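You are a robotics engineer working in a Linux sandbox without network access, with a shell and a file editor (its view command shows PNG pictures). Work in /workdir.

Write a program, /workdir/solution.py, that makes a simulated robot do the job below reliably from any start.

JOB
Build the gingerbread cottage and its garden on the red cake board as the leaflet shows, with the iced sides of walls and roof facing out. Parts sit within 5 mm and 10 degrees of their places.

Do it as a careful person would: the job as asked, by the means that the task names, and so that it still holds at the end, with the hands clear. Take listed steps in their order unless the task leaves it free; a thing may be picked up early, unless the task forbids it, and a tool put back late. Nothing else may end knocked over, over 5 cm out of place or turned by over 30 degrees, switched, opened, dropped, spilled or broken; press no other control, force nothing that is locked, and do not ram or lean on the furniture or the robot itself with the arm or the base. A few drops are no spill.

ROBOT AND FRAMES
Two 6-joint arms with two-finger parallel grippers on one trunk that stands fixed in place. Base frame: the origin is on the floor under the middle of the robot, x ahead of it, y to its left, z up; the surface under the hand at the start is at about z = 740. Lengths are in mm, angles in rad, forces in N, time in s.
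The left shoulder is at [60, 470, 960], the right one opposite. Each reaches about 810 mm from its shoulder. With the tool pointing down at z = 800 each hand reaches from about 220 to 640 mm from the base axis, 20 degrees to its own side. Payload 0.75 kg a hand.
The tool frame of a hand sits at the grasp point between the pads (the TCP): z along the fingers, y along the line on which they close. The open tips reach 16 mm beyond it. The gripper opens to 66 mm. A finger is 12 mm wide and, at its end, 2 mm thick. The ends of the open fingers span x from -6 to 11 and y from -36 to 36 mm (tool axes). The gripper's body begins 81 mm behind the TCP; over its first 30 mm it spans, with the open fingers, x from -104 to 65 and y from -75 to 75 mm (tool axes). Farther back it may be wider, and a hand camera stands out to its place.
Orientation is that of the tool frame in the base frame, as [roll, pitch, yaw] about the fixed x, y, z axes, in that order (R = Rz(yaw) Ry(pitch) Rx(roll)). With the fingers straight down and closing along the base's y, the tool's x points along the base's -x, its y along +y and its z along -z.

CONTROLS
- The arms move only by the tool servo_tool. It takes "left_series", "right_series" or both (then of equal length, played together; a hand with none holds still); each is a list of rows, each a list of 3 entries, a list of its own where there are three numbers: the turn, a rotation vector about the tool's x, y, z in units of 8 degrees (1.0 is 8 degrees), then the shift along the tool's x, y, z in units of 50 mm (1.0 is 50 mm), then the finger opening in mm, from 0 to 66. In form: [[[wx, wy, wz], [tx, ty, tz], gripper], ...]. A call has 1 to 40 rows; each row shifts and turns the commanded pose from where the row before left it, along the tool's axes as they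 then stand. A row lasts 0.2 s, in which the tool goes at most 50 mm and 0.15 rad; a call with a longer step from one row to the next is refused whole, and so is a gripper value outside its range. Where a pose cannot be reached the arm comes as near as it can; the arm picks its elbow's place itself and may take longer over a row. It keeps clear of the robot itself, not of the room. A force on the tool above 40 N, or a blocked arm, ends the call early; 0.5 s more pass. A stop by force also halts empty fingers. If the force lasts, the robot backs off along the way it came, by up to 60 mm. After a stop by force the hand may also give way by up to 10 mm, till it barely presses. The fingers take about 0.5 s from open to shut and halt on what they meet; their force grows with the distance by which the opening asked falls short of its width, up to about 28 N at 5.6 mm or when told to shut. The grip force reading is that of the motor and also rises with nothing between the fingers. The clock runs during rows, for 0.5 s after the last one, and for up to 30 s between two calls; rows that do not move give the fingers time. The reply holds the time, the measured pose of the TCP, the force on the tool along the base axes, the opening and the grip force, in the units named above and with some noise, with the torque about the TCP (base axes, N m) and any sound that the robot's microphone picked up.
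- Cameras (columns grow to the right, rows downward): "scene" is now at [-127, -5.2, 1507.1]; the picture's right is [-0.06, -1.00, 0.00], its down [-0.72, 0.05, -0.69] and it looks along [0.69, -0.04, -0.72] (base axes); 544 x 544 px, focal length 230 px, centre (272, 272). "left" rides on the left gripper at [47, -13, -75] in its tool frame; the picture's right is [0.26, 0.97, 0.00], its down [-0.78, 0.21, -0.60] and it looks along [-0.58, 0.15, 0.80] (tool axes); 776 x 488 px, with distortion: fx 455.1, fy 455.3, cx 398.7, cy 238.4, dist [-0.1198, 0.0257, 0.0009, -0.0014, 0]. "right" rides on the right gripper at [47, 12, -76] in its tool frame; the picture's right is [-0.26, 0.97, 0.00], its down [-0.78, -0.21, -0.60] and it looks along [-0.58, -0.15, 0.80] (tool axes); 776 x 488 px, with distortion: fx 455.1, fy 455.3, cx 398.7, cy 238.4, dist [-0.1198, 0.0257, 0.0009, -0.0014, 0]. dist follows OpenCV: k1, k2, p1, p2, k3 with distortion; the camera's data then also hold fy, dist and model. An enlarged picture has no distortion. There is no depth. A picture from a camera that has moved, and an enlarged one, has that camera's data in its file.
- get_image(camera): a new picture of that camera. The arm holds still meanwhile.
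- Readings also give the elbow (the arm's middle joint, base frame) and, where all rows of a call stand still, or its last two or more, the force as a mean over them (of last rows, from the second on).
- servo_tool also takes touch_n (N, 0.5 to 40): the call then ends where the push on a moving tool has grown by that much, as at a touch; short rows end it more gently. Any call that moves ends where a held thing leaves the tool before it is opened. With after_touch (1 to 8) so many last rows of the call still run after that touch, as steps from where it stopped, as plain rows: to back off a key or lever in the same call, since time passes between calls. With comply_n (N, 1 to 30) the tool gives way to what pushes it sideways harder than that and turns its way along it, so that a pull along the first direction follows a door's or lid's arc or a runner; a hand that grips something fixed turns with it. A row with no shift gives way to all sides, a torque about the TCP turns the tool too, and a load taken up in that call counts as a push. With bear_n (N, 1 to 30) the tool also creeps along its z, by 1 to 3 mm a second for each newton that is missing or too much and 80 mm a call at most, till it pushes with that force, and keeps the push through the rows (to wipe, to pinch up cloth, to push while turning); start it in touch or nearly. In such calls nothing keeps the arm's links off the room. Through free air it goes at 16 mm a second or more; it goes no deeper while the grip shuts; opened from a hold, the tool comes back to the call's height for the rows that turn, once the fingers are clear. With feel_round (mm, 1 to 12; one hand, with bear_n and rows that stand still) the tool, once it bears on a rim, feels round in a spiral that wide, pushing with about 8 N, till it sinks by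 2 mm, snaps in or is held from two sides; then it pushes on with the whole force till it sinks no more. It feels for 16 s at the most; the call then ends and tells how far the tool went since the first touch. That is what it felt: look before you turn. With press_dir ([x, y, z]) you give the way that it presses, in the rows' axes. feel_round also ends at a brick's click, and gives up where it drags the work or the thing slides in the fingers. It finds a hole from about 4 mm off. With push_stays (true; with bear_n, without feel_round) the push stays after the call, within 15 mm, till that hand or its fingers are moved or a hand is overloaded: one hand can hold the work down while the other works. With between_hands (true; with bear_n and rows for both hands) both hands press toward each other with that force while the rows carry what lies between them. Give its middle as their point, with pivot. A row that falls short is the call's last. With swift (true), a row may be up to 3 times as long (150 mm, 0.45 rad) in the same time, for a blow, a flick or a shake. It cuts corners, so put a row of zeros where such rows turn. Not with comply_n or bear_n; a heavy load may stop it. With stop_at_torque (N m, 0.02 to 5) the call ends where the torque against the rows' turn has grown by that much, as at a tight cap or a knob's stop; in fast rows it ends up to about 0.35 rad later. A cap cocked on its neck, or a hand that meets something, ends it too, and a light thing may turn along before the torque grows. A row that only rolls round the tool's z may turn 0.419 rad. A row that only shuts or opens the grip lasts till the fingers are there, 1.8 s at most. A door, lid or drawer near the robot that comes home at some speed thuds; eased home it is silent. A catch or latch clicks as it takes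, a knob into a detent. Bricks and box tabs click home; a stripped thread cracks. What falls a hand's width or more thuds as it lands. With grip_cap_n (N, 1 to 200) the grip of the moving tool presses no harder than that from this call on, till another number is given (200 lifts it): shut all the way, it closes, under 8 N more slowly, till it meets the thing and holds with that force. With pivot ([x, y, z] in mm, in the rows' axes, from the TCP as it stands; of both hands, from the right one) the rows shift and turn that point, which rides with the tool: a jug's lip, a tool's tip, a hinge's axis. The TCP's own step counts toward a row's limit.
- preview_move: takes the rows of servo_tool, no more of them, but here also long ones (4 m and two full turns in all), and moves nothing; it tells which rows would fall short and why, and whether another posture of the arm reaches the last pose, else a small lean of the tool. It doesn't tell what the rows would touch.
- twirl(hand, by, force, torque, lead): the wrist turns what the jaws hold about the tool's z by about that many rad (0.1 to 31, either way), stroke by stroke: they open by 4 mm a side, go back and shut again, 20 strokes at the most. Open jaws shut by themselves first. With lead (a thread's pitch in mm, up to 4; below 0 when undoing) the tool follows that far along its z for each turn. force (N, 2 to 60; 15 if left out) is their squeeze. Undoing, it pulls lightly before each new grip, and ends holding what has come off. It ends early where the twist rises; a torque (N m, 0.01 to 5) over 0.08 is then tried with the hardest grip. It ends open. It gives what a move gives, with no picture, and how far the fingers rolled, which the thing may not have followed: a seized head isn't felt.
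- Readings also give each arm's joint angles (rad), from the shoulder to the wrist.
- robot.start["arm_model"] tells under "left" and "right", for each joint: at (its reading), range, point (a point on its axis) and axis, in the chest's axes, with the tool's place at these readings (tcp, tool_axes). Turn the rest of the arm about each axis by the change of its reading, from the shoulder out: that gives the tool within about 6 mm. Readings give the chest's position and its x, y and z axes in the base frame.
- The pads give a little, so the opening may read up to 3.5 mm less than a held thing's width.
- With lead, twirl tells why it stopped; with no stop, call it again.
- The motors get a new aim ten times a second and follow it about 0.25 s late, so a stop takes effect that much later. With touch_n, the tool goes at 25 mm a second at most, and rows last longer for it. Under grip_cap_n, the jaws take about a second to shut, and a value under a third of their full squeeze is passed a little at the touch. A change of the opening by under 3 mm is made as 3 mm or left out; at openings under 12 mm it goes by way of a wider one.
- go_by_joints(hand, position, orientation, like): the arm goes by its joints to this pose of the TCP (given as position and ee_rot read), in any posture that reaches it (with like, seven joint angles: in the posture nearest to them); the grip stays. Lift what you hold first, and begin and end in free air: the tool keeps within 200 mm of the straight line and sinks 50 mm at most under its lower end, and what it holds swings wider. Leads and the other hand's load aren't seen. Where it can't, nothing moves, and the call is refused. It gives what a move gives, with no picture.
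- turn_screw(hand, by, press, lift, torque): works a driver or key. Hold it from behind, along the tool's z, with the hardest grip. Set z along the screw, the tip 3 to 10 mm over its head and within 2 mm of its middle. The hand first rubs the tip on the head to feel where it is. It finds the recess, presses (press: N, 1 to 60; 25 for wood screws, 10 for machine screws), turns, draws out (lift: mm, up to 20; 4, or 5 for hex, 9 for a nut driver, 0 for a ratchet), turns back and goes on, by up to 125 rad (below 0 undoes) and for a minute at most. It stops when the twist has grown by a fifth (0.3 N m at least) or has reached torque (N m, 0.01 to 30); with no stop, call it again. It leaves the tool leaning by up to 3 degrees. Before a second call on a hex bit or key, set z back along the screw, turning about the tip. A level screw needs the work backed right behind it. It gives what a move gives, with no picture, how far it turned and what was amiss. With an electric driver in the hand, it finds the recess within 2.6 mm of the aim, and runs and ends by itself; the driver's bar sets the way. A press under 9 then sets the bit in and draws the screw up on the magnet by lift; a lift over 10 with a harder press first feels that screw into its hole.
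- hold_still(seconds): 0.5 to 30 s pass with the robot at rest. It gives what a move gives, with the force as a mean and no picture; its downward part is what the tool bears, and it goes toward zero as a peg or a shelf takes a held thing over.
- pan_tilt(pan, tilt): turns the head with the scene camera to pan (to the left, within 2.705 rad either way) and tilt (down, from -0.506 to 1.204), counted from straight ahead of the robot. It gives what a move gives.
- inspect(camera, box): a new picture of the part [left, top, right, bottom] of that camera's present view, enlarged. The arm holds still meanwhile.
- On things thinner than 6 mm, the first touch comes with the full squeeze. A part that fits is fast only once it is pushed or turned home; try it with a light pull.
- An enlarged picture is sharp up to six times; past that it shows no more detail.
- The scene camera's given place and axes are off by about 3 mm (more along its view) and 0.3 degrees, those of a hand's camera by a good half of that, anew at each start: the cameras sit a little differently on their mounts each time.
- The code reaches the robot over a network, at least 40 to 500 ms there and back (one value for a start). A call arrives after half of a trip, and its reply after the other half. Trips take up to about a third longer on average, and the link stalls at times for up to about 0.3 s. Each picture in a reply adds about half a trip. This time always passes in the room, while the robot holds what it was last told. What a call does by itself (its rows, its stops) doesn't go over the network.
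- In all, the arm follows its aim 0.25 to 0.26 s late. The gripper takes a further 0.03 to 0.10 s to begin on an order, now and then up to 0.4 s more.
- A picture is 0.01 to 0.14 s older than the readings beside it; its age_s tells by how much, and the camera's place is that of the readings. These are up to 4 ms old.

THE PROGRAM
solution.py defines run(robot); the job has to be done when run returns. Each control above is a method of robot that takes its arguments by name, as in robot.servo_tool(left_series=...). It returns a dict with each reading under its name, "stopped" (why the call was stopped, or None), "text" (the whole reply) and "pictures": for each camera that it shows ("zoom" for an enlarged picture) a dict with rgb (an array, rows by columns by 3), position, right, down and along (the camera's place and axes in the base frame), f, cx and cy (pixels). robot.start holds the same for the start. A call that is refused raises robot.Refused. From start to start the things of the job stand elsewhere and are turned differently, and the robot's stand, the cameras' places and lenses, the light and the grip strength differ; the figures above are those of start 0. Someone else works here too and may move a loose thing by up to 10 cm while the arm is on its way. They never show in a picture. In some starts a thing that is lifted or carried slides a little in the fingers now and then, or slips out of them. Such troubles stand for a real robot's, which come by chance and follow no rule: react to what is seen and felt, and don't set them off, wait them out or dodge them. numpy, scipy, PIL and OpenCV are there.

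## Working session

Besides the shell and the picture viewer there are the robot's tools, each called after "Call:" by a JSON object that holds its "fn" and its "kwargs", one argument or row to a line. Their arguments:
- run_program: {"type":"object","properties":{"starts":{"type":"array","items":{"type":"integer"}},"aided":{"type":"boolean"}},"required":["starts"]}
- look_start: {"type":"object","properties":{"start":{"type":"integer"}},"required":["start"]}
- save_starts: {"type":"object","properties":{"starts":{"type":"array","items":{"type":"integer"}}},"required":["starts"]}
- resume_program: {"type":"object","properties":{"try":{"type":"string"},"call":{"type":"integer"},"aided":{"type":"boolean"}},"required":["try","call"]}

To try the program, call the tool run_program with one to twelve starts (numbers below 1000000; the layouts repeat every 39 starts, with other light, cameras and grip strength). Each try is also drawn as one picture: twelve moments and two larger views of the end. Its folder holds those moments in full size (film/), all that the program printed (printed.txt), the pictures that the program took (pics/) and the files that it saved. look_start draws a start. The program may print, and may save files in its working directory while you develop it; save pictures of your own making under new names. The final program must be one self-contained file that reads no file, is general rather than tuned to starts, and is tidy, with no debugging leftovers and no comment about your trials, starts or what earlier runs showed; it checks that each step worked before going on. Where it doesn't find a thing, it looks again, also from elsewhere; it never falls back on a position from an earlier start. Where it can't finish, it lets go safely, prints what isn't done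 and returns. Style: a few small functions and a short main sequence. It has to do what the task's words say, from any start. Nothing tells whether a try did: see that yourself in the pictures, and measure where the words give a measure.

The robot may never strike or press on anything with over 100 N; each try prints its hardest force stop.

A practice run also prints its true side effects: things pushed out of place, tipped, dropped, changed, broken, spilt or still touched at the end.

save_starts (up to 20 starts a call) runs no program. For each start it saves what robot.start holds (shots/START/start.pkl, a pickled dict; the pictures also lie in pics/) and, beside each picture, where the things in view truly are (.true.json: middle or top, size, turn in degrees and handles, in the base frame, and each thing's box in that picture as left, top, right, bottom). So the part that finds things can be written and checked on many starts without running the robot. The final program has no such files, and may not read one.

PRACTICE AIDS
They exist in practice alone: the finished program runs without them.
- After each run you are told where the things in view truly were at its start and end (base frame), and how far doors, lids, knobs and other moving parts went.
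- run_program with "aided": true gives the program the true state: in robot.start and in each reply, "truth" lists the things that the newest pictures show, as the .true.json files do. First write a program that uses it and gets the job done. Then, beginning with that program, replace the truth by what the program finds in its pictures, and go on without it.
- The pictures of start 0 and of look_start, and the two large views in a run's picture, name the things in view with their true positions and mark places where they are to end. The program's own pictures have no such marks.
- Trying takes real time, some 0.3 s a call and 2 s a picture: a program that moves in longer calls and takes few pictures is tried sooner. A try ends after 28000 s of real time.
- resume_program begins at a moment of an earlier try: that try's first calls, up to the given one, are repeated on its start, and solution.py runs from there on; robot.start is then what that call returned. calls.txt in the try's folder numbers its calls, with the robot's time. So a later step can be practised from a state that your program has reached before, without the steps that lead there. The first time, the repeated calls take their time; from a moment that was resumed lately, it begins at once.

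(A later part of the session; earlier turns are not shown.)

View /workdir/tmp/m0.png

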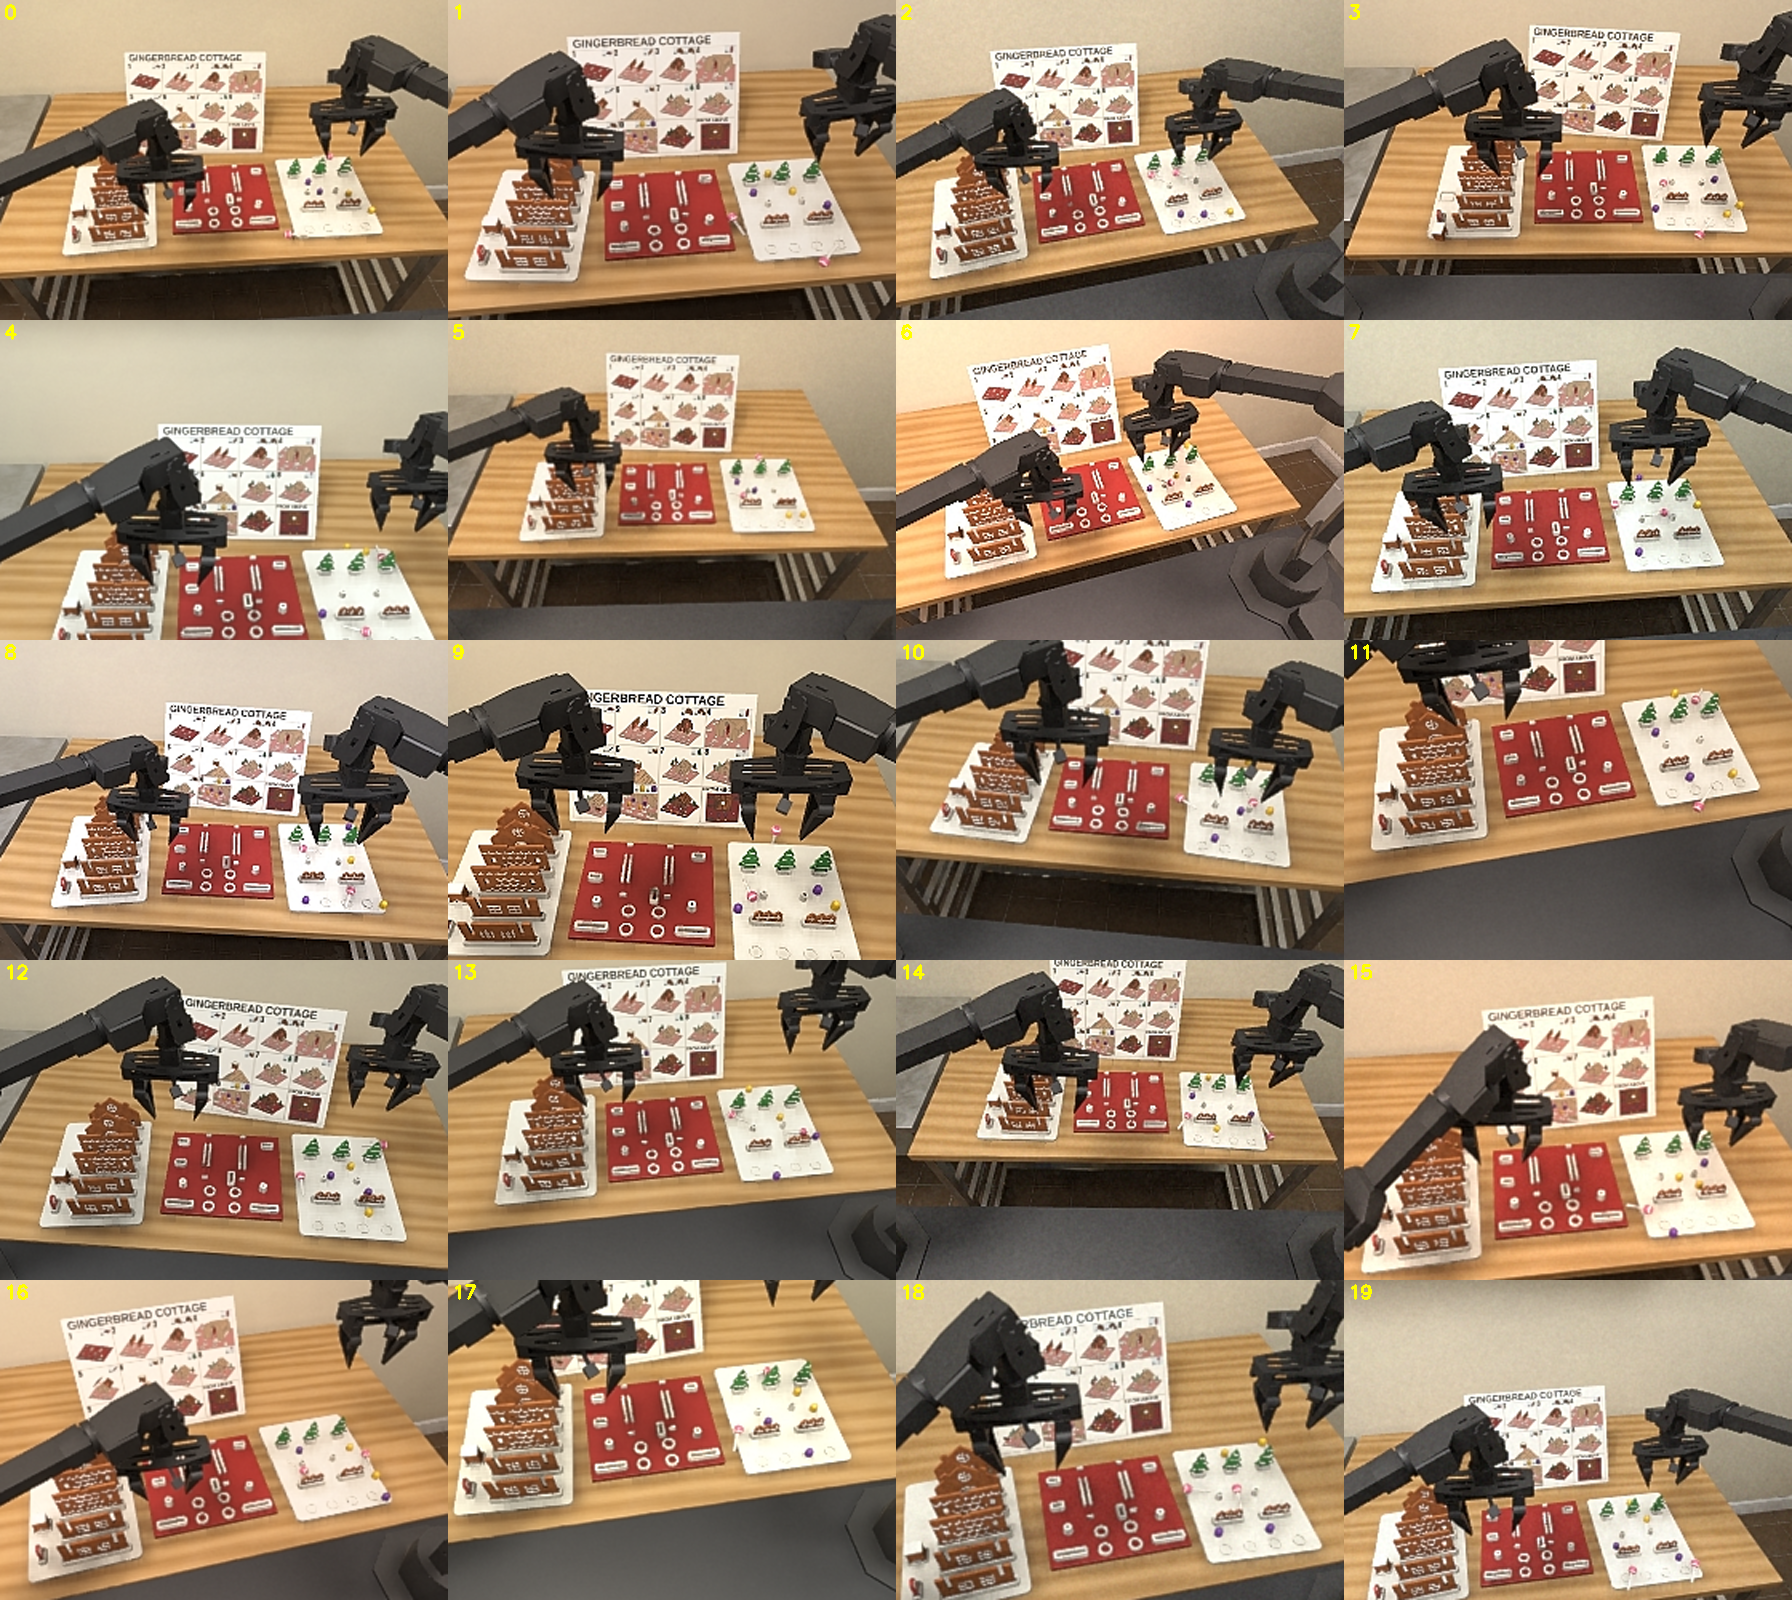

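View /workdir/tmp/m1.png

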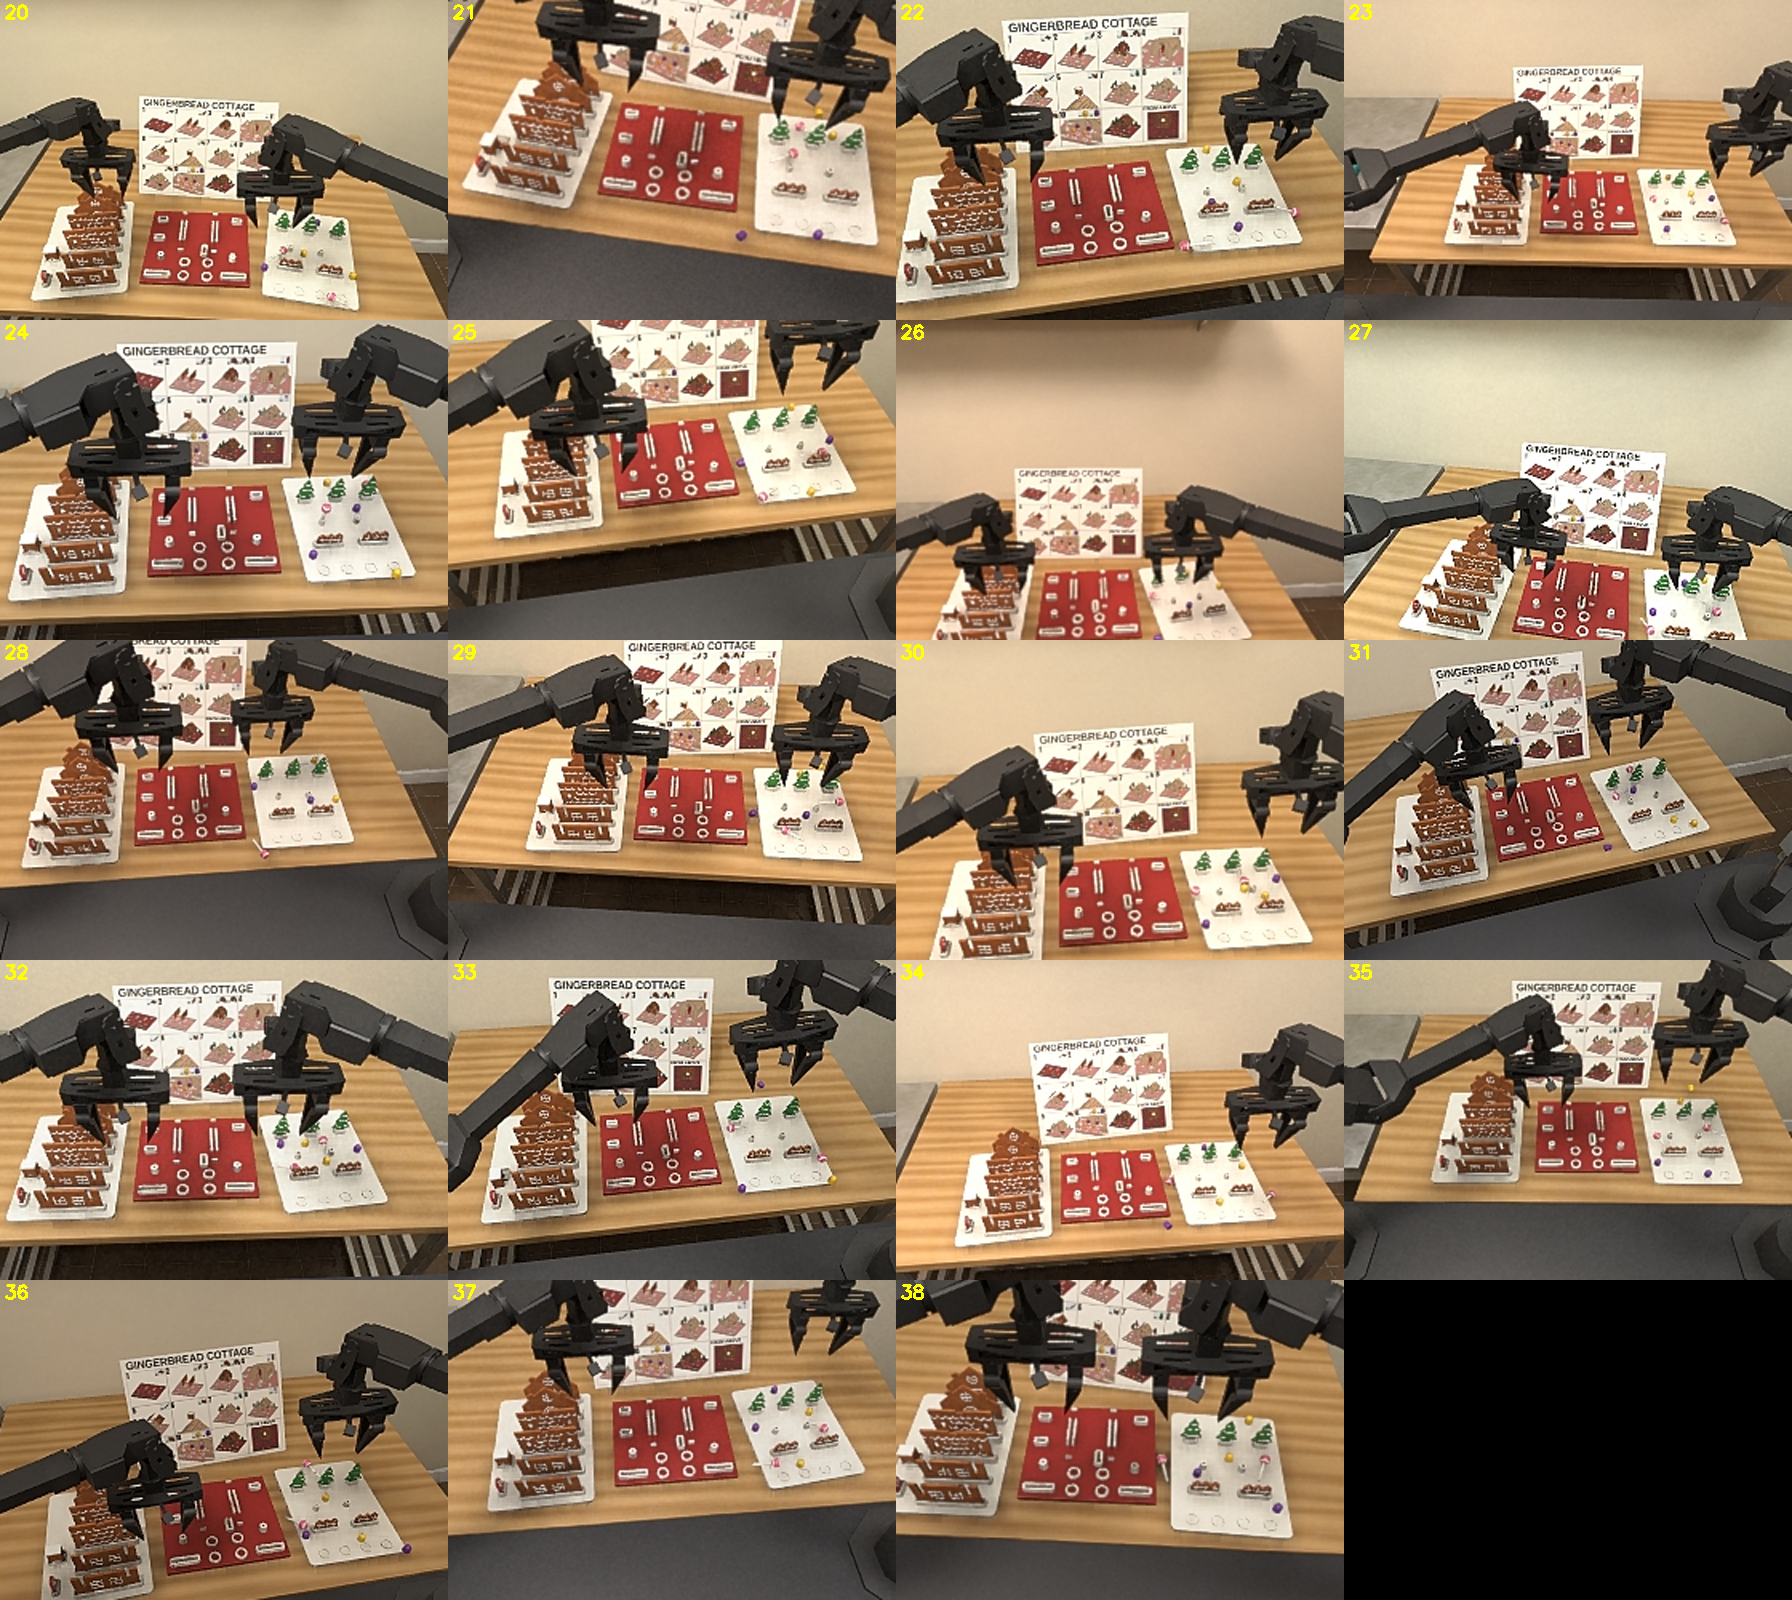

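```bash
cd /workdir; python3 - <<'E'
import json,pickle
for s in range(39):
    seen={}
    for c in ['scene','left','right']:
        for t in json.load(open(f'/workdir/shots/{s}/pics/000_{c}.true.json'))['things']:
            seen[(t['name'],tuple(t['centre']))]=t
    print('==',s)
    for k in sorted(seen):
        t=seen[k]
        if any(w in t['name'] for w in ['wall','roof','gable','tree','fence']): continue
        print('   ',t['name'],t['centre'],t['size'],t['yaw'],t['tilt'],t['foot_top_z'])
E
cat > solution.py <<'E'
import numpy as np, cv2, pickle
from scipy.spatial.transform import Rotation as Rot
def pose(r,h):
    return np.array(r[h+'_position'],float), Rot.from_euler('xyz',r[h+'_ee_rot']).as_matrix()
def rows_to(p0,R0,p1,R1,g):
    rv=Rot.from_matrix(R0.T@R1).as_rotvec()
    n=int(max(1,np.ceil(np.linalg.norm(p1-p0)/35),np.ceil(np.linalg.norm(rv)/0.12)))
    rows=[];R=R0
    for i in range(n):
        rows.append([list(rv/n/np.radians(8)),list(R.T@(p1-p0)/n/50),g]);R=R@Rot.from_rotvec(rv/n).as_matrix()
    return rows
def run(robot):
    r=robot.start
    D=np.diag([-1.,1,-1])
    p,R=pose(r,'left')
    r=robot.servo_tool(left_series=rows_to(p,R,np.array([300,480,1050.]),D,66))
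    print(r['text']); print(r['pictures'].keys())
    p,R=pose(r,'right')
    r=robot.servo_tool(right_series=rows_to(p,R,np.array([300,-520,1050.]),D,66))
    print(r['text'])
    r=robot.get_image(camera='scene')
    print(r['text']); print(r.get('truth'))
    for box in [[215,178,310,245],[215,178,265,215],[260,178,310,215],[215,208,265,245],[260,208,310,245],[240,240,325,300],[170,225,255,315],[305,235,385,305]]:
        r=robot.inspect(camera='scene',box=box)
        print(r['text'], {k:(v if k!='rgb' else v.shape) for k,v in r['pictures']['zoom'].items()})
E
```

```text
== 0
    gingerbread chimney [534.0, 301.0, 771.0] [32.0, 26.0, 38.0] -87.0 0 [752.0, 790.0]
    gumdrop [573.0, -359.0, 762.0] [18.0, 18.0, 20.0] -88.0 0 [752.0, 771.0]
    gumdrop [614.0, -336.0, 762.0] [18.0, 18.0, 20.0] 156.0 0 [752.0, 771.0]
    lollipop [432.0, -262.0, 756.0] [22.0, 21.0, 63.0] 172.0 104 [734.0, 777.0]
    lollipop [720.0, -409.0, 759.0] [22.0, 21.0, 63.0] -3.0 81 [740.0, 779.0]
== 1
    gingerbread chimney [508.0, 296.0, 771.0] [32.0, 26.0, 38.0] -96.0 0 [752.0, 790.0]
    gumdrop [561.0, -299.0, 762.0] [18.0, 18.0, 20.0] 107.0 0 [752.0, 771.0]
    lollipop [372.0, -416.0, 754.0] [22.0, 21.0, 63.0] -135.0 100 [735.0, 774.0]
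    lollipop [478.0, -243.0, 748.0] [22.0, 21.0, 63.0] -54.0 81 [728.0, 767.0]
    sugar door [434.0, 304.0, 773.0] [24.0, 6.0, 42.0] -6.0 0 [752.0, 794.0]
== 2
    gingerbread chimney [437.0, 290.0, 771.0] [32.0, 26.0, 38.0] -87.0 0 [752.0, 790.0]
    gumdrop [365.0, -323.0, 762.0] [18.0, 18.0, 20.0] -48.0 0 [752.0, 771.0]
    lollipop [496.0, -375.0, 759.0] [22.0, 21.0, 63.0] 146.0 81 [740.0, 779.0]
    lollipop [503.0, -302.0, 759.0] [22.0, 21.0, 63.0] 148.0 81 [740.0, 779.0]
    sugar door [362.0, 285.0, 773.0] [24.0, 6.0, 42.0] 3.0 0 [752.0, 794.0]
== 3
    gingerbread chimney [320.0, 282.0, 771.0] [32.0, 26.0, 38.0] -6.0 0 [752.0, 790.0]
    gumdrop [393.0, -259.0, 762.0] [18.0, 18.0, 20.0] 133.0 0 [752.0, 771.0]
    lollipop [334.0, -370.0, 757.0] [22.0, 21.0, 63.0] -125.0 106 [734.0, 779.0]
    lollipop [458.0, -283.0, 759.0] [22.0, 21.0, 63.0] 60.0 81 [740.0, 779.0]
    sugar door [365.0, 290.0, 773.0] [24.0, 6.0, 42.0] 0.0 0 [752.0, 794.0]
== 4
    gingerbread chimney [445.0, 288.0, 771.0] [32.0, 26.0, 38.0] -91.0 0 [752.0, 790.0]
    gumdrop [421.0, -266.0, 762.0] [18.0, 18.0, 20.0] -173.0 0 [752.0, 771.0]
    lollipop [379.0, -327.0, 759.0] [22.0, 21.0, 63.0] -23.0 81 [740.0, 779.0]
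    lollipop [604.0, -455.0, 759.0] [22.0, 21.0, 63.0] -90.0 79 [739.0, 779.0]
    sugar door [370.0, 290.0, 773.0] [24.0, 6.0, 42.0] -1.0 0 [752.0, 794.0]
== 5
    biscuit rack [574.0, 264.0, 756.0] [230.0, 320.0, 32.0] -88.0 0 [740.0, 772.0]
    gingerbread chimney [535.0, 347.0, 771.0] [32.0, 26.0, 38.0] -88.0 0 [752.0, 790.0]
    gumdrop [473.0, -423.0, 762.0] [18.0, 18.0, 20.0] -148.0 0 [752.0, 771.0]
    gumdrop [473.0, -382.0, 762.0] [18.0, 18.0, 20.0] 105.0 0 [752.0, 771.0]
    sugar door [460.0, 344.0, 773.0] [24.0, 6.0, 42.0] 2.0 0 [752.0, 794.0]
== 6
    gingerbread chimney [440.0, 240.0, 771.0] [32.0, 26.0, 38.0] -90.0 0 [752.0, 790.0]
    gumdrop [448.0, -320.0, 762.0] [18.0, 18.0, 20.0] 2.0 0 [752.0, 771.0]
    lollipop [466.0, -374.0, 759.0] [22.0, 21.0, 63.0] -49.0 81 [744.0, 775.0]
    lollipop [583.0, -451.0, 759.0] [22.0, 21.0, 63.0] 22.0 81 [740.0, 779.0]
    sugar door [365.0, 240.0, 773.0] [24.0, 6.0, 42.0] 0.0 0 [752.0, 794.0]
== 7
    gingerbread chimney [490.0, 340.0, 771.0] [32.0, 26.0, 38.0] -90.0 0 [752.0, 790.0]
    gumdrop [421.0, -244.0, 762.0] [18.0, 18.0, 20.0] -136.0 0 [752.0, 771.0]
    lollipop [539.0, -315.0, 759.0] [22.0, 21.0, 63.0] 6.0 81 [740.0, 779.0]
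    lollipop [550.0, -206.0, 771.0] [22.0, 21.0, 63.0] 99.0 0 [740.0, 803.0]
    sugar door [415.0, 340.0, 773.0] [24.0, 6.0, 42.0] 0.0 0 [752.0, 794.0]
== 8
    gingerbread chimney [479.0, 402.0, 771.0] [32.0, 26.0, 38.0] -82.0 0 [752.0, 790.0]
    gumdrop [400.0, -198.0, 762.0] [18.0, 18.0, 20.0] -88.0 0 [752.0, 771.0]
    lollipop [413.0, -303.0, 760.0] [22.0, 21.0, 63.0] 70.0 84 [743.0, 778.0]
    lollipop [565.0, -232.0, 759.0] [22.0, 21.0, 63.0] -179.0 81 [740.0, 779.0]
    sugar door [405.0, 392.0, 773.0] [24.0, 6.0, 42.0] 8.0 0 [752.0, 794.0]
== 9
    gingerbread chimney [384.0, 439.0, 771.0] [32.0, 26.0, 38.0] -87.0 0 [752.0, 790.0]
    gumdrop [389.0, -121.0, 762.0] [18.0, 18.0, 20.0] -86.0 0 [752.0, 771.0]
    lollipop [437.0, -146.0, 759.0] [22.0, 21.0, 63.0] -72.0 81 [740.0, 779.0]
    lollipop [578.0, -212.0, 771.0] [22.0, 21.0, 63.0] -63.0 0 [740.0, 803.0]
    sugar door [309.0, 435.0, 773.0] [24.0, 6.0, 42.0] 3.0 0 [752.0, 794.0]
== 10
    gingerbread chimney [548.0, 442.0, 771.0] [32.0, 26.0, 38.0] -93.0 0 [752.0, 790.0]
    gumdrop [462.0, -176.0, 762.0] [18.0, 18.0, 20.0] 122.0 0 [752.0, 771.0]
    lollipop [572.0, -115.0, 754.0] [22.0, 21.0, 63.0] -53.0 99 [734.0, 774.0]
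    lollipop [597.0, -270.0, 759.0] [22.0, 21.0, 63.0] -82.0 81 [744.0, 775.0]
    sugar door [473.0, 446.0, 773.0] [24.0, 6.0, 42.0] -3.0 0 [752.0, 794.0]
== 11
    gingerbread chimney [404.0, 240.0, 771.0] [32.0, 26.0, 38.0] -93.0 0 [752.0, 790.0]
    gumdrop [463.0, -362.0, 762.0] [18.0, 18.0, 20.0] 37.0 0 [752.0, 771.0]
    lollipop [272.0, -409.0, 754.0] [22.0, 21.0, 63.0] -109.0 101 [735.0, 774.0]
    lollipop [555.0, -497.0, 759.0] [22.0, 21.0, 63.0] -126.0 81 [740.0, 779.0]
    sugar door [329.0, 243.0, 773.0] [24.0, 6.0, 42.0] -3.0 0 [752.0, 794.0]
== 12
    gingerbread chimney [381.0, 401.0, 771.0] [32.0, 26.0, 38.0] -84.0 0 [752.0, 790.0]
    gumdrop [435.0, -244.0, 762.0] [18.0, 18.0, 20.0] 103.0 0 [752.0, 771.0]
    lollipop [406.0, -172.0, 759.0] [22.0, 21.0, 63.0] 99.0 81 [740.0, 779.0]
    lollipop [542.0, -369.0, 759.0] [22.0, 21.0, 63.0] -3.0 81 [743.0, 776.0]
    sugar door [306.0, 393.0, 773.0] [24.0, 6.0, 42.0] 6.0 0 [752.0, 794.0]
== 13
    gingerbread chimney [401.0, 284.0, 771.0] [32.0, 26.0, 38.0] -90.0 0 [752.0, 790.0]
    gumdrop [381.0, -478.0, 762.0] [18.0, 18.0, 20.0] 44.0 0 [752.0, 771.0]
    lollipop [397.0, -429.0, 759.0] [22.0, 21.0, 63.0] -3.0 81 [740.0, 779.0]
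    lollipop [461.0, -296.0, 759.0] [22.0, 21.0, 63.0] 152.0 81 [740.0, 779.0]
    sugar door [326.0, 284.0, 773.0] [24.0, 6.0, 42.0] 0.0 0 [752.0, 794.0]
== 14
    gingerbread chimney [554.0, 347.0, 771.0] [32.0, 26.0, 38.0] -91.0 0 [752.0, 790.0]
    gumdrop [520.0, -421.0, 762.0] [18.0, 18.0, 20.0] 37.0 0 [752.0, 771.0]
    gumdrop [595.0, -257.0, 762.0] [18.0, 18.0, 20.0] -175.0 0 [752.0, 771.0]
    lollipop [466.0, -455.0, 753.0] [22.0, 21.0, 63.0] 97.0 96 [735.0, 770.0]
    lollipop [496.0, -219.0, 757.0] [22.0, 21.0, 63.0] 46.0 73 [734.0, 779.0]
== 15
    gingerbread chimney [437.0, 287.0, 771.0] [32.0, 26.0, 38.0] -88.0 0 [752.0, 790.0]
    gumdrop [326.0, -309.0, 762.0] [18.0, 18.0, 20.0] -135.0 0 [752.0, 771.0]
    lollipop [399.0, -257.0, 754.0] [22.0, 21.0, 63.0] -30.0 67 [729.0, 780.0]
    lollipop [580.0, -449.0, 759.0] [22.0, 21.0, 63.0] 9.0 81 [740.0, 779.0]
    sugar door [362.0, 284.0, 773.0] [24.0, 6.0, 42.0] 2.0 0 [752.0, 794.0]
== 16
    gingerbread chimney [391.0, 237.0, 771.0] [32.0, 26.0, 38.0] -89.0 0 [752.0, 790.0]
    gumdrop [467.0, -384.0, 762.0] [18.0, 18.0, 20.0] -151.0 0 [752.0, 771.0]
    lollipop [395.0, -536.0, 759.0] [22.0, 21.0, 63.0] 90.0 81 [740.0, 779.0]
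    lollipop [419.0, -360.0, 759.0] [22.0, 21.0, 63.0] -56.0 81 [740.0, 779.0]
    sugar door [316.0, 236.0, 773.0] [24.0, 6.0, 42.0] 1.0 0 [752.0, 794.0]
== 17
    gingerbread chimney [398.0, 289.0, 771.0] [32.0, 26.0, 38.0] -93.0 0 [752.0, 790.0]
    gumdrop [393.0, -339.0, 762.0] [18.0, 18.0, 20.0] 148.0 0 [752.0, 771.0]
    lollipop [363.0, -261.0, 757.0] [22.0, 21.0, 63.0] 60.0 74 [734.0, 779.0]
    lollipop [537.0, -360.0, 759.0] [22.0, 21.0, 63.0] 4.0 81 [740.0, 779.0]
    sugar door [323.0, 293.0, 773.0] [24.0, 6.0, 42.0] -3.0 0 [752.0, 794.0]
== 18
    gingerbread chimney [385.0, 250.0, 771.0] [32.0, 26.0, 38.0] -87.0 0 [752.0, 790.0]
    gumdrop [322.0, -332.0, 762.0] [18.0, 18.0, 20.0] -179.0 0 [752.0, 771.0]
    lollipop [398.0, -405.0, 759.0] [22.0, 21.0, 63.0] 81.0 81 [744.0, 775.0]
    lollipop [435.0, -325.0, 759.0] [22.0, 21.0, 63.0] 169.0 81 [744.0, 775.0]
    sugar door [310.0, 245.0, 773.0] [24.0, 6.0, 42.0] 3.0 0 [752.0, 794.0]
== 19
    gingerbread chimney [440.0, 342.0, 771.0] [32.0, 26.0, 38.0] -84.0 0 [752.0, 790.0]
    gumdrop [423.0, -248.0, 762.0] [18.0, 18.0, 20.0] 177.0 0 [752.0, 771.0]
    lollipop [323.0, -417.0, 759.0] [22.0, 21.0, 63.0] 65.0 79 [738.0, 779.0]
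    lollipop [326.0, -257.0, 759.0] [22.0, 21.0, 63.0] 67.0 80 [739.0, 779.0]
    sugar door [366.0, 335.0, 773.0] [24.0, 6.0, 42.0] 6.0 0 [752.0, 794.0]
== 20
    gingerbread chimney [425.0, 445.0, 771.0] [32.0, 26.0, 38.0] -81.0 0 [752.0, 790.0]
    gumdrop [413.0, -113.0, 762.0] [18.0, 18.0, 20.0] -45.0 0 [752.0, 772.0]
    lollipop [323.0, -284.0, 759.0] [22.0, 21.0, 63.0] 156.0 81 [740.0, 779.0]
    lollipop [456.0, -150.0, 759.0] [22.0, 21.0, 63.0] 40.0 81 [740.0, 779.0]
    sugar door [351.0, 434.0, 773.0] [24.0, 6.0, 42.0] 9.0 0 [752.0, 794.0]
== 21
    gingerbread chimney [379.0, 446.0, 771.0] [32.0, 26.0, 38.0] 176.0 0 [752.0, 790.0]
    gumdrop [260.0, -88.0, 749.0] [18.0, 18.0, 20.0] -131.0 92 [736.0, 762.0]
    lollipop [452.0, -164.0, 759.0] [22.0, 21.0, 63.0] 31.0 81 [740.0, 779.0]
    lollipop [528.0, -215.0, 759.0] [22.0, 21.0, 63.0] 155.0 81 [740.0, 779.0]
    sugar door [326.0, 446.0, 773.0] [24.0, 6.0, 42.0] -4.0 0 [752.0, 794.0]
== 22
    gingerbread chimney [440.0, 290.0, 771.0] [32.0, 26.0, 38.0] -90.0 0 [752.0, 790.0]
    gumdrop [453.0, -328.0, 762.0] [18.0, 18.0, 20.0] 86.0 0 [752.0, 771.0]
    lollipop [354.0, -263.0, 757.0] [22.0, 21.0, 63.0] 172.0 110 [734.0, 781.0]
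    lollipop [409.0, -483.0, 759.0] [22.0, 21.0, 63.0] 1.0 114 [734.0, 784.0]
    sugar door [365.0, 290.0, 773.0] [24.0, 6.0, 42.0] 0.0 0 [752.0, 794.0]
== 23
    gingerbread chimney [492.0, 289.0, 771.0] [32.0, 26.0, 38.0] -90.0 0 [752.0, 790.0]
    gumdrop [421.0, -304.0, 762.0] [18.0, 18.0, 20.0] 38.0 0 [752.0, 771.0]
    lollipop [470.0, -477.0, 759.0] [22.0, 21.0, 63.0] -93.0 81 [740.0, 779.0]
    lollipop [551.0, -281.0, 759.0] [22.0, 21.0, 63.0] -71.0 81 [740.0, 779.0]
    sugar door [417.0, 289.0, 773.0] [24.0, 6.0, 42.0] 0.0 0 [752.0, 794.0]
== 24
    gingerbread chimney [435.0, 353.0, 771.0] [32.0, 26.0, 38.0] -87.0 0 [752.0, 790.0]
    gumdrop [394.0, -245.0, 762.0] [18.0, 18.0, 20.0] 5.0 0 [752.0, 771.0]
    lollipop [484.0, -283.0, 783.0] [22.0, 21.0, 63.0] -88.0 0 [752.0, 815.0]
    lollipop [610.0, -424.0, 759.0] [22.0, 21.0, 63.0] -120.0 81 [740.0, 779.0]
    sugar door [360.0, 349.0, 773.0] [24.0, 6.0, 42.0] 3.0 0 [752.0, 794.0]
== 25
    gingerbread chimney [490.0, 240.0, 771.0] [32.0, 26.0, 38.0] -90.0 0 [752.0, 790.0]
    gumdrop [499.0, -299.0, 749.0] [18.0, 18.0, 20.0] 0.0 92 [735.0, 762.0]
    lollipop [393.0, -335.0, 761.0] [22.0, 21.0, 63.0] -149.0 85 [747.0, 774.0]
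    lollipop [495.0, -476.0, 759.0] [22.0, 21.0, 63.0] -1.0 81 [740.0, 779.0]
    sugar door [415.0, 240.0, 773.0] [24.0, 6.0, 42.0] 0.0 0 [752.0, 794.0]
== 26
    gingerbread chimney [499.0, 395.0, 771.0] [32.0, 26.0, 38.0] -90.0 0 [752.0, 790.0]
    gumdrop [405.0, -163.0, 749.0] [18.0, 18.0, 20.0] 4.0 92 [736.0, 761.0]
    lollipop [527.0, -189.0, 759.0] [22.0, 21.0, 63.0] 154.0 81 [740.0, 779.0]
    lollipop [659.0, -361.0, 758.0] [22.0, 21.0, 63.0] 169.0 78 [738.0, 779.0]
    sugar door [424.0, 395.0, 773.0] [24.0, 6.0, 42.0] 0.0 0 [752.0, 794.0]
== 27
    gingerbread chimney [446.0, 450.0, 771.0] [32.0, 26.0, 38.0] -92.0 0 [752.0, 790.0]
    gumdrop [461.0, -134.0, 762.0] [18.0, 18.0, 20.0] 145.0 0 [752.0, 771.0]
    lollipop [422.0, -118.0, 754.0] [22.0, 21.0, 63.0] -57.0 67 [729.0, 780.0]
    lollipop [500.0, -277.0, 759.0] [22.0, 21.0, 63.0] -47.0 81 [740.0, 779.0]
    sugar door [371.0, 452.0, 773.0] [24.0, 6.0, 42.0] -2.0 0 [752.0, 794.0]
== 28
    gingerbread chimney [390.0, 390.0, 771.0] [32.0, 26.0, 38.0] -90.0 0 [752.0, 790.0]
    gumdrop [463.0, -165.0, 762.0] [18.0, 18.0, 20.0] 53.0 0 [752.0, 771.0]
    lollipop [278.0, -155.0, 747.0] [22.0, 21.0, 63.0] 148.0 81 [730.0, 765.0]
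    lollipop [533.0, -302.0, 759.0] [22.0, 21.0, 63.0] -165.0 81 [740.0, 779.0]
    sugar door [315.0, 390.0, 773.0] [24.0, 6.0, 42.0] 0.0 0 [752.0, 794.0]
== 29
    gingerbread chimney [485.0, 337.0, 771.0] [32.0, 26.0, 38.0] -87.0 0 [752.0, 790.0]
    gumdrop [506.0, -193.0, 750.0] [18.0, 18.0, 20.0] -25.0 153 [735.0, 764.0]
    lollipop [437.0, -284.0, 760.0] [22.0, 21.0, 63.0] -27.0 81 [744.0, 775.0]
    lollipop [549.0, -397.0, 759.0] [22.0, 21.0, 63.0] 3.0 81 [740.0, 779.0]
    sugar door [410.0, 333.0, 773.0] [24.0, 6.0, 42.0] 3.0 0 [752.0, 794.0]
== 30
    gingerbread chimney [490.0, 290.0, 771.0] [32.0, 26.0, 38.0] -90.0 0 [752.0, 790.0]
    gumdrop [433.0, -268.0, 762.0] [18.0, 18.0, 20.0] -27.0 0 [752.0, 771.0]
    lollipop [503.0, -257.0, 771.0] [22.0, 21.0, 63.0] -116.0 0 [740.0, 803.0]
    lollipop [569.0, -394.0, 759.0] [22.0, 21.0, 63.0] -95.0 81 [740.0, 779.0]
    sugar door [415.0, 290.0, 773.0] [24.0, 6.0, 42.0] 0.0 0 [752.0, 794.0]
== 31
    gingerbread chimney [447.0, 231.0, 771.0] [32.0, 26.0, 38.0] -92.0 0 [752.0, 790.0]
    gumdrop [494.0, -407.0, 762.0] [18.0, 18.0, 20.0] -95.0 0 [752.0, 771.0]
    lollipop [490.0, -368.0, 759.0] [22.0, 21.0, 63.0] -150.0 81 [740.0, 779.0]
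    lollipop [581.0, -447.0, 759.0] [22.0, 21.0, 63.0] -158.0 81 [740.0, 779.0]
    sugar door [372.0, 234.0, 773.0] [24.0, 6.0, 42.0] -2.0 0 [752.0, 794.0]
== 32
    gingerbread chimney [490.0, 390.0, 771.0] [32.0, 26.0, 38.0] -90.0 0 [752.0, 790.0]
    gumdrop [555.0, -190.0, 762.0] [18.0, 18.0, 20.0] -92.0 0 [752.0, 771.0]
    lollipop [484.0, -192.0, 759.0] [22.0, 21.0, 63.0] -13.0 81 [740.0, 779.0]
    lollipop [541.0, -294.0, 759.0] [22.0, 21.0, 63.0] 91.0 81 [740.0, 779.0]
    sugar door [415.0, 390.0, 773.0] [24.0, 6.0, 42.0] 0.0 0 [752.0, 794.0]
== 33
    gingerbread chimney [419.0, 291.0, 771.0] [32.0, 26.0, 38.0] -172.0 0 [752.0, 790.0]
    gumdrop [331.0, -263.0, 762.0] [18.0, 18.0, 20.0] -136.0 0 [752.0, 772.0]
    lollipop [412.0, -477.0, 759.0] [22.0, 21.0, 63.0] -89.0 81 [740.0, 779.0]
    lollipop [518.0, -301.0, 759.0] [22.0, 21.0, 63.0] -163.0 81 [740.0, 779.0]
    sugar door [365.0, 290.0, 773.0] [24.0, 6.0, 42.0] 0.0 0 [752.0, 794.0]
== 34
    gingerbread chimney [535.0, 282.0, 771.0] [32.0, 26.0, 38.0] -87.0 0 [752.0, 790.0]
    gumdrop [431.0, -209.0, 749.0] [18.0, 18.0, 20.0] -64.0 92 [736.0, 762.0]
    gumdrop [696.0, -375.0, 762.0] [18.0, 18.0, 20.0] 18.0 0 [752.0, 771.0]
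    lollipop [494.0, -494.0, 754.0] [22.0, 21.0, 63.0] -131.0 100 [734.0, 775.0]
    lollipop [595.0, -254.0, 753.0] [22.0, 21.0, 63.0] -123.0 98 [735.0, 772.0]
== 35
    gingerbread chimney [399.0, 297.0, 771.0] [32.0, 26.0, 38.0] -89.0 0 [752.0, 790.0]
    gumdrop [334.0, -274.0, 762.0] [18.0, 18.0, 20.0] 148.0 0 [752.0, 771.0]
    lollipop [405.0, -297.0, 759.0] [22.0, 21.0, 63.0] 128.0 81 [740.0, 779.0]
    lollipop [442.0, -452.0, 759.0] [22.0, 21.0, 63.0] 158.0 81 [740.0, 779.0]
    sugar door [324.0, 296.0, 773.0] [24.0, 6.0, 42.0] 1.0 0 [752.0, 794.0]
== 36
    gingerbread chimney [389.0, 241.0, 771.0] [32.0, 26.0, 38.0] -87.0 0 [752.0, 790.0]
    gumdrop [351.0, -323.0, 762.0] [18.0, 18.0, 20.0] -158.0 0 [752.0, 771.0]
    lollipop [394.0, -313.0, 757.0] [22.0, 21.0, 63.0] -31.0 74 [734.0, 780.0]
    lollipop [555.0, -411.0, 759.0] [22.0, 21.0, 63.0] 120.0 81 [740.0, 779.0]
    sugar door [314.0, 238.0, 773.0] [24.0, 6.0, 42.0] 3.0 0 [752.0, 794.0]
== 37
    gingerbread chimney [393.0, 303.0, 771.0] [32.0, 26.0, 38.0] -88.0 0 [752.0, 790.0]
    gumdrop [439.0, -290.0, 762.0] [18.0, 18.0, 20.0] -88.0 0 [752.0, 771.0]
    lollipop [333.0, -294.0, 758.0] [22.0, 21.0, 63.0] 154.0 77 [736.0, 780.0]
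    lollipop [435.0, -438.0, 759.0] [22.0, 21.0, 63.0] -45.0 81 [740.0, 779.0]
    sugar door [318.0, 301.0, 773.0] [24.0, 6.0, 42.0] 2.0 0 [752.0, 794.0]
== 38
    gingerbread chimney [390.0, 440.0, 771.0] [32.0, 26.0, 38.0] -90.0 0 [752.0, 790.0]
    gumdrop [382.0, -159.0, 762.0] [18.0, 18.0, 20.0] -69.0 0 [752.0, 771.0]
    lollipop [399.0, -92.0, 747.0] [22.0, 21.0, 63.0] -66.0 81 [728.0, 767.0]
    lollipop [402.0, -295.0, 759.0] [22.0, 21.0, 63.0] 66.0 81 [741.0, 778.0]
    sugar door [315.0, 440.0, 773.0] [24.0, 6.0, 42.0] 0.0 0 [752.0, 794.0]
```

Call:
{"fn": "run_program", "kwargs": {
  "starts": [0],
  "aided": true
}}

```text
start 0: the program ran to its end; ended at 9 s after 11 calls; force stops 0; side effects: none; picture: runs/003_start0/film.png
truly, at the start (base frame, mm): gingerbread side wall middle [440.0, 185.0, 785.0], turned -87.0 degrees; gingerbread side wall middle [494.0, 188.0, 785.0], turned -87.0 degrees; gingerbread door gable middle [656.0, 197.0, 807.0], turned -87.0 degrees; gingerbread window gable middle [710.0, 201.0, 807.0], turned -87.0 degrees; gingerbread roof panel middle [548.0, 191.0, 798.0], turned -87.0 degrees; gingerbread roof panel middle [602.0, 194.0, 798.0], turned -87.0 degrees; gingerbread chimney middle [534.0, 301.0, 771.0], turned -87.0 degrees; tree cookie middle [645.0, -300.0, 788.0], turned -90.0 degrees; tree cookie middle [645.0, -375.0, 788.0], turned -90.0 degrees; tree cookie middle [645.0, -450.0, 788.0], turned -90.0 degrees; lollipop middle [432.0, -262.0, 756.0], turned 172.0 degrees; lollipop middle [720.0, -409.0, 759.0], turned -3.0 degrees; gingerbread fence middle [515.0, -325.0, 770.0], turned -90.0 degrees; gingerbread fence middle [515.0, -425.0, 770.0], turned -90.0 degrees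; gumdrop middle [614.0, -336.0, 762.0], turned 156.0 degrees; gumdrop middle [573.0, -359.0, 762.0], turned -88.0 degrees
truly, at the end (base frame, mm): gingerbread side wall middle [440.0, 185.0, 785.0], turned -87.0 degrees; gingerbread side wall middle [494.0, 188.0, 785.0], turned -87.0 degrees; gingerbread door gable middle [656.0, 197.0, 807.0], turned -87.0 degrees; gingerbread window gable middle [710.0, 201.0, 807.0], turned -87.0 degrees; gingerbread roof panel middle [548.0, 191.0, 798.0], turned -87.0 degrees; gingerbread roof panel middle [602.0, 194.0, 798.0], turned -87.0 degrees; gingerbread chimney middle [534.0, 301.0, 771.0], turned -87.0 degrees; tree cookie middle [645.0, -300.0, 788.0], turned -90.0 degrees; tree cookie middle [645.0, -375.0, 788.0], turned -90.0 degrees; tree cookie middle [645.0, -450.0, 788.0], turned -90.0 degrees; lollipop middle [432.0, -262.0, 756.0], turned 172.0 degrees; lollipop middle [720.0, -409.0, 759.0], turned -3.0 degrees; gingerbread fence middle [515.0, -325.0, 770.0], turned -90.0 degrees; gingerbread fence middle [515.0, -425.0, 770.0], turned -90.0 degrees; gumdrop middle [614.0, -336.0, 762.0], turned 156.0 degrees; gumdrop middle [573.0, -359.0, 762.0], turned -88.0 degrees
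18.0, 20.0], 'yaw': -88.0, 'tilt': 0, 'foot_top_z': [752.0, 771.0]}]
5.73 times; it has an f, cx and cy of its own {'position': array([-127. ,   -5.2, 1507.1]), 'right': array([-0.0648, -0.9979,  0.    ]), 'down': array([-0.7227,  0.0469, -0.6896]), 'along': array([ 0.6882, -0.0447, -0.7242]), 'f': 1315.7, 'cx': 326.4, 'cy': 618.4, 'age_s': 0.017, 'rgb': (544, 544, 3)}
10.88 times; it has an f, cx and cy of its own {'position': array([-127. ,   -5.2, 1507.1]), 'right': array([-0.0648, -0.9979,  0.    ]), 'down': array([-0.7227,  0.0469, -0.6896]), 'along': array([ 0.6882, -0.0447, -0.7242]), 'f': 2499.8, 'cx': 620.2, 'cy': 1093.4, 'age_s': 0.037, 'rgb': (544, 544, 3)}
10.88 times; it has an f, cx and cy of its own {'position': array([-127. ,   -5.2, 1507.1]), 'right': array([-0.0648, -0.9979,  0.    ]), 'down': array([-0.7227,  0.0469, -0.6896]), 'along': array([ 0.6882, -0.0447, -0.7242]), 'f': 2499.8, 'cx': 130.6, 'cy': 1093.4, 'age_s': 0.033, 'rgb': (544, 544, 3)}
10.88 times; it has an f, cx and cy of its own {'position': array([-127. ,   -5.2, 1507.1]), 'right': array([-0.0648, -0.9979,  0.    ]), 'down': array([-0.7227,  0.0469, -0.6896]), 'along': array([ 0.6882, -0.0447, -0.7242]), 'f': 2499.8, 'cx': 620.2, 'cy': 767.0, 'age_s': 0.019, 'rgb': (544, 544, 3)}
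10.88 times; it has an f, cx and cy of its own {'position': array([-127. ,   -5.2, 1507.1]), 'right': array([-0.0648, -0.9979,  0.    ]), 'down': array([-0.7227,  0.0469, -0.6896]), 'along': array([ 0.6882, -0.0447, -0.7242]), 'f': 2499.8, 'cx': 130.6, 'cy': 767.0, 'age_s': 0.039, 'rgb': (544, 544, 3)}
6.40 times; it has an f, cx and cy of its own {'position': array([-127. ,   -5.2, 1507.1]), 'right': array([-0.0648, -0.9979,  0.    ]), 'down': array([-0.7227,  0.0469, -0.6896]), 'along': array([ 0.6882, -0.0447, -0.7242]), 'f': 1470.5, 'cx': 204.8, 'cy': 284.8, 'age_s': 0.035, 'rgb': (544, 544, 3)}
6.04 times; it has an f, cx and cy of its own {'position': array([-127. ,   -5.2, 1507.1]), 'right': array([-0.0648, -0.9979,  0.    ]), 'down': array([-0.7227,  0.0469, -0.6896]), 'along': array([ 0.6882, -0.0447, -0.7242]), 'f': 1388.8, 'cx': 631.6, 'cy': 284.1, 'age_s': 0.021, 'rgb': (544, 544, 3)}
6.80 times; it has an f, cx and cy of its own {'position': array([-127. ,   -5.2, 1507.1]), 'right': array([-0.0648, -0.9979,  0.    ]), 'down': array([-0.7227,  0.0469, -0.6896]), 'along': array([ 0.6882, -0.0447, -0.7242]), 'f': 1562.4, 'cx': -224.4, 'cy': 285.6, 'age_s': 0.027, 'rgb': (544, 544, 3)}
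```

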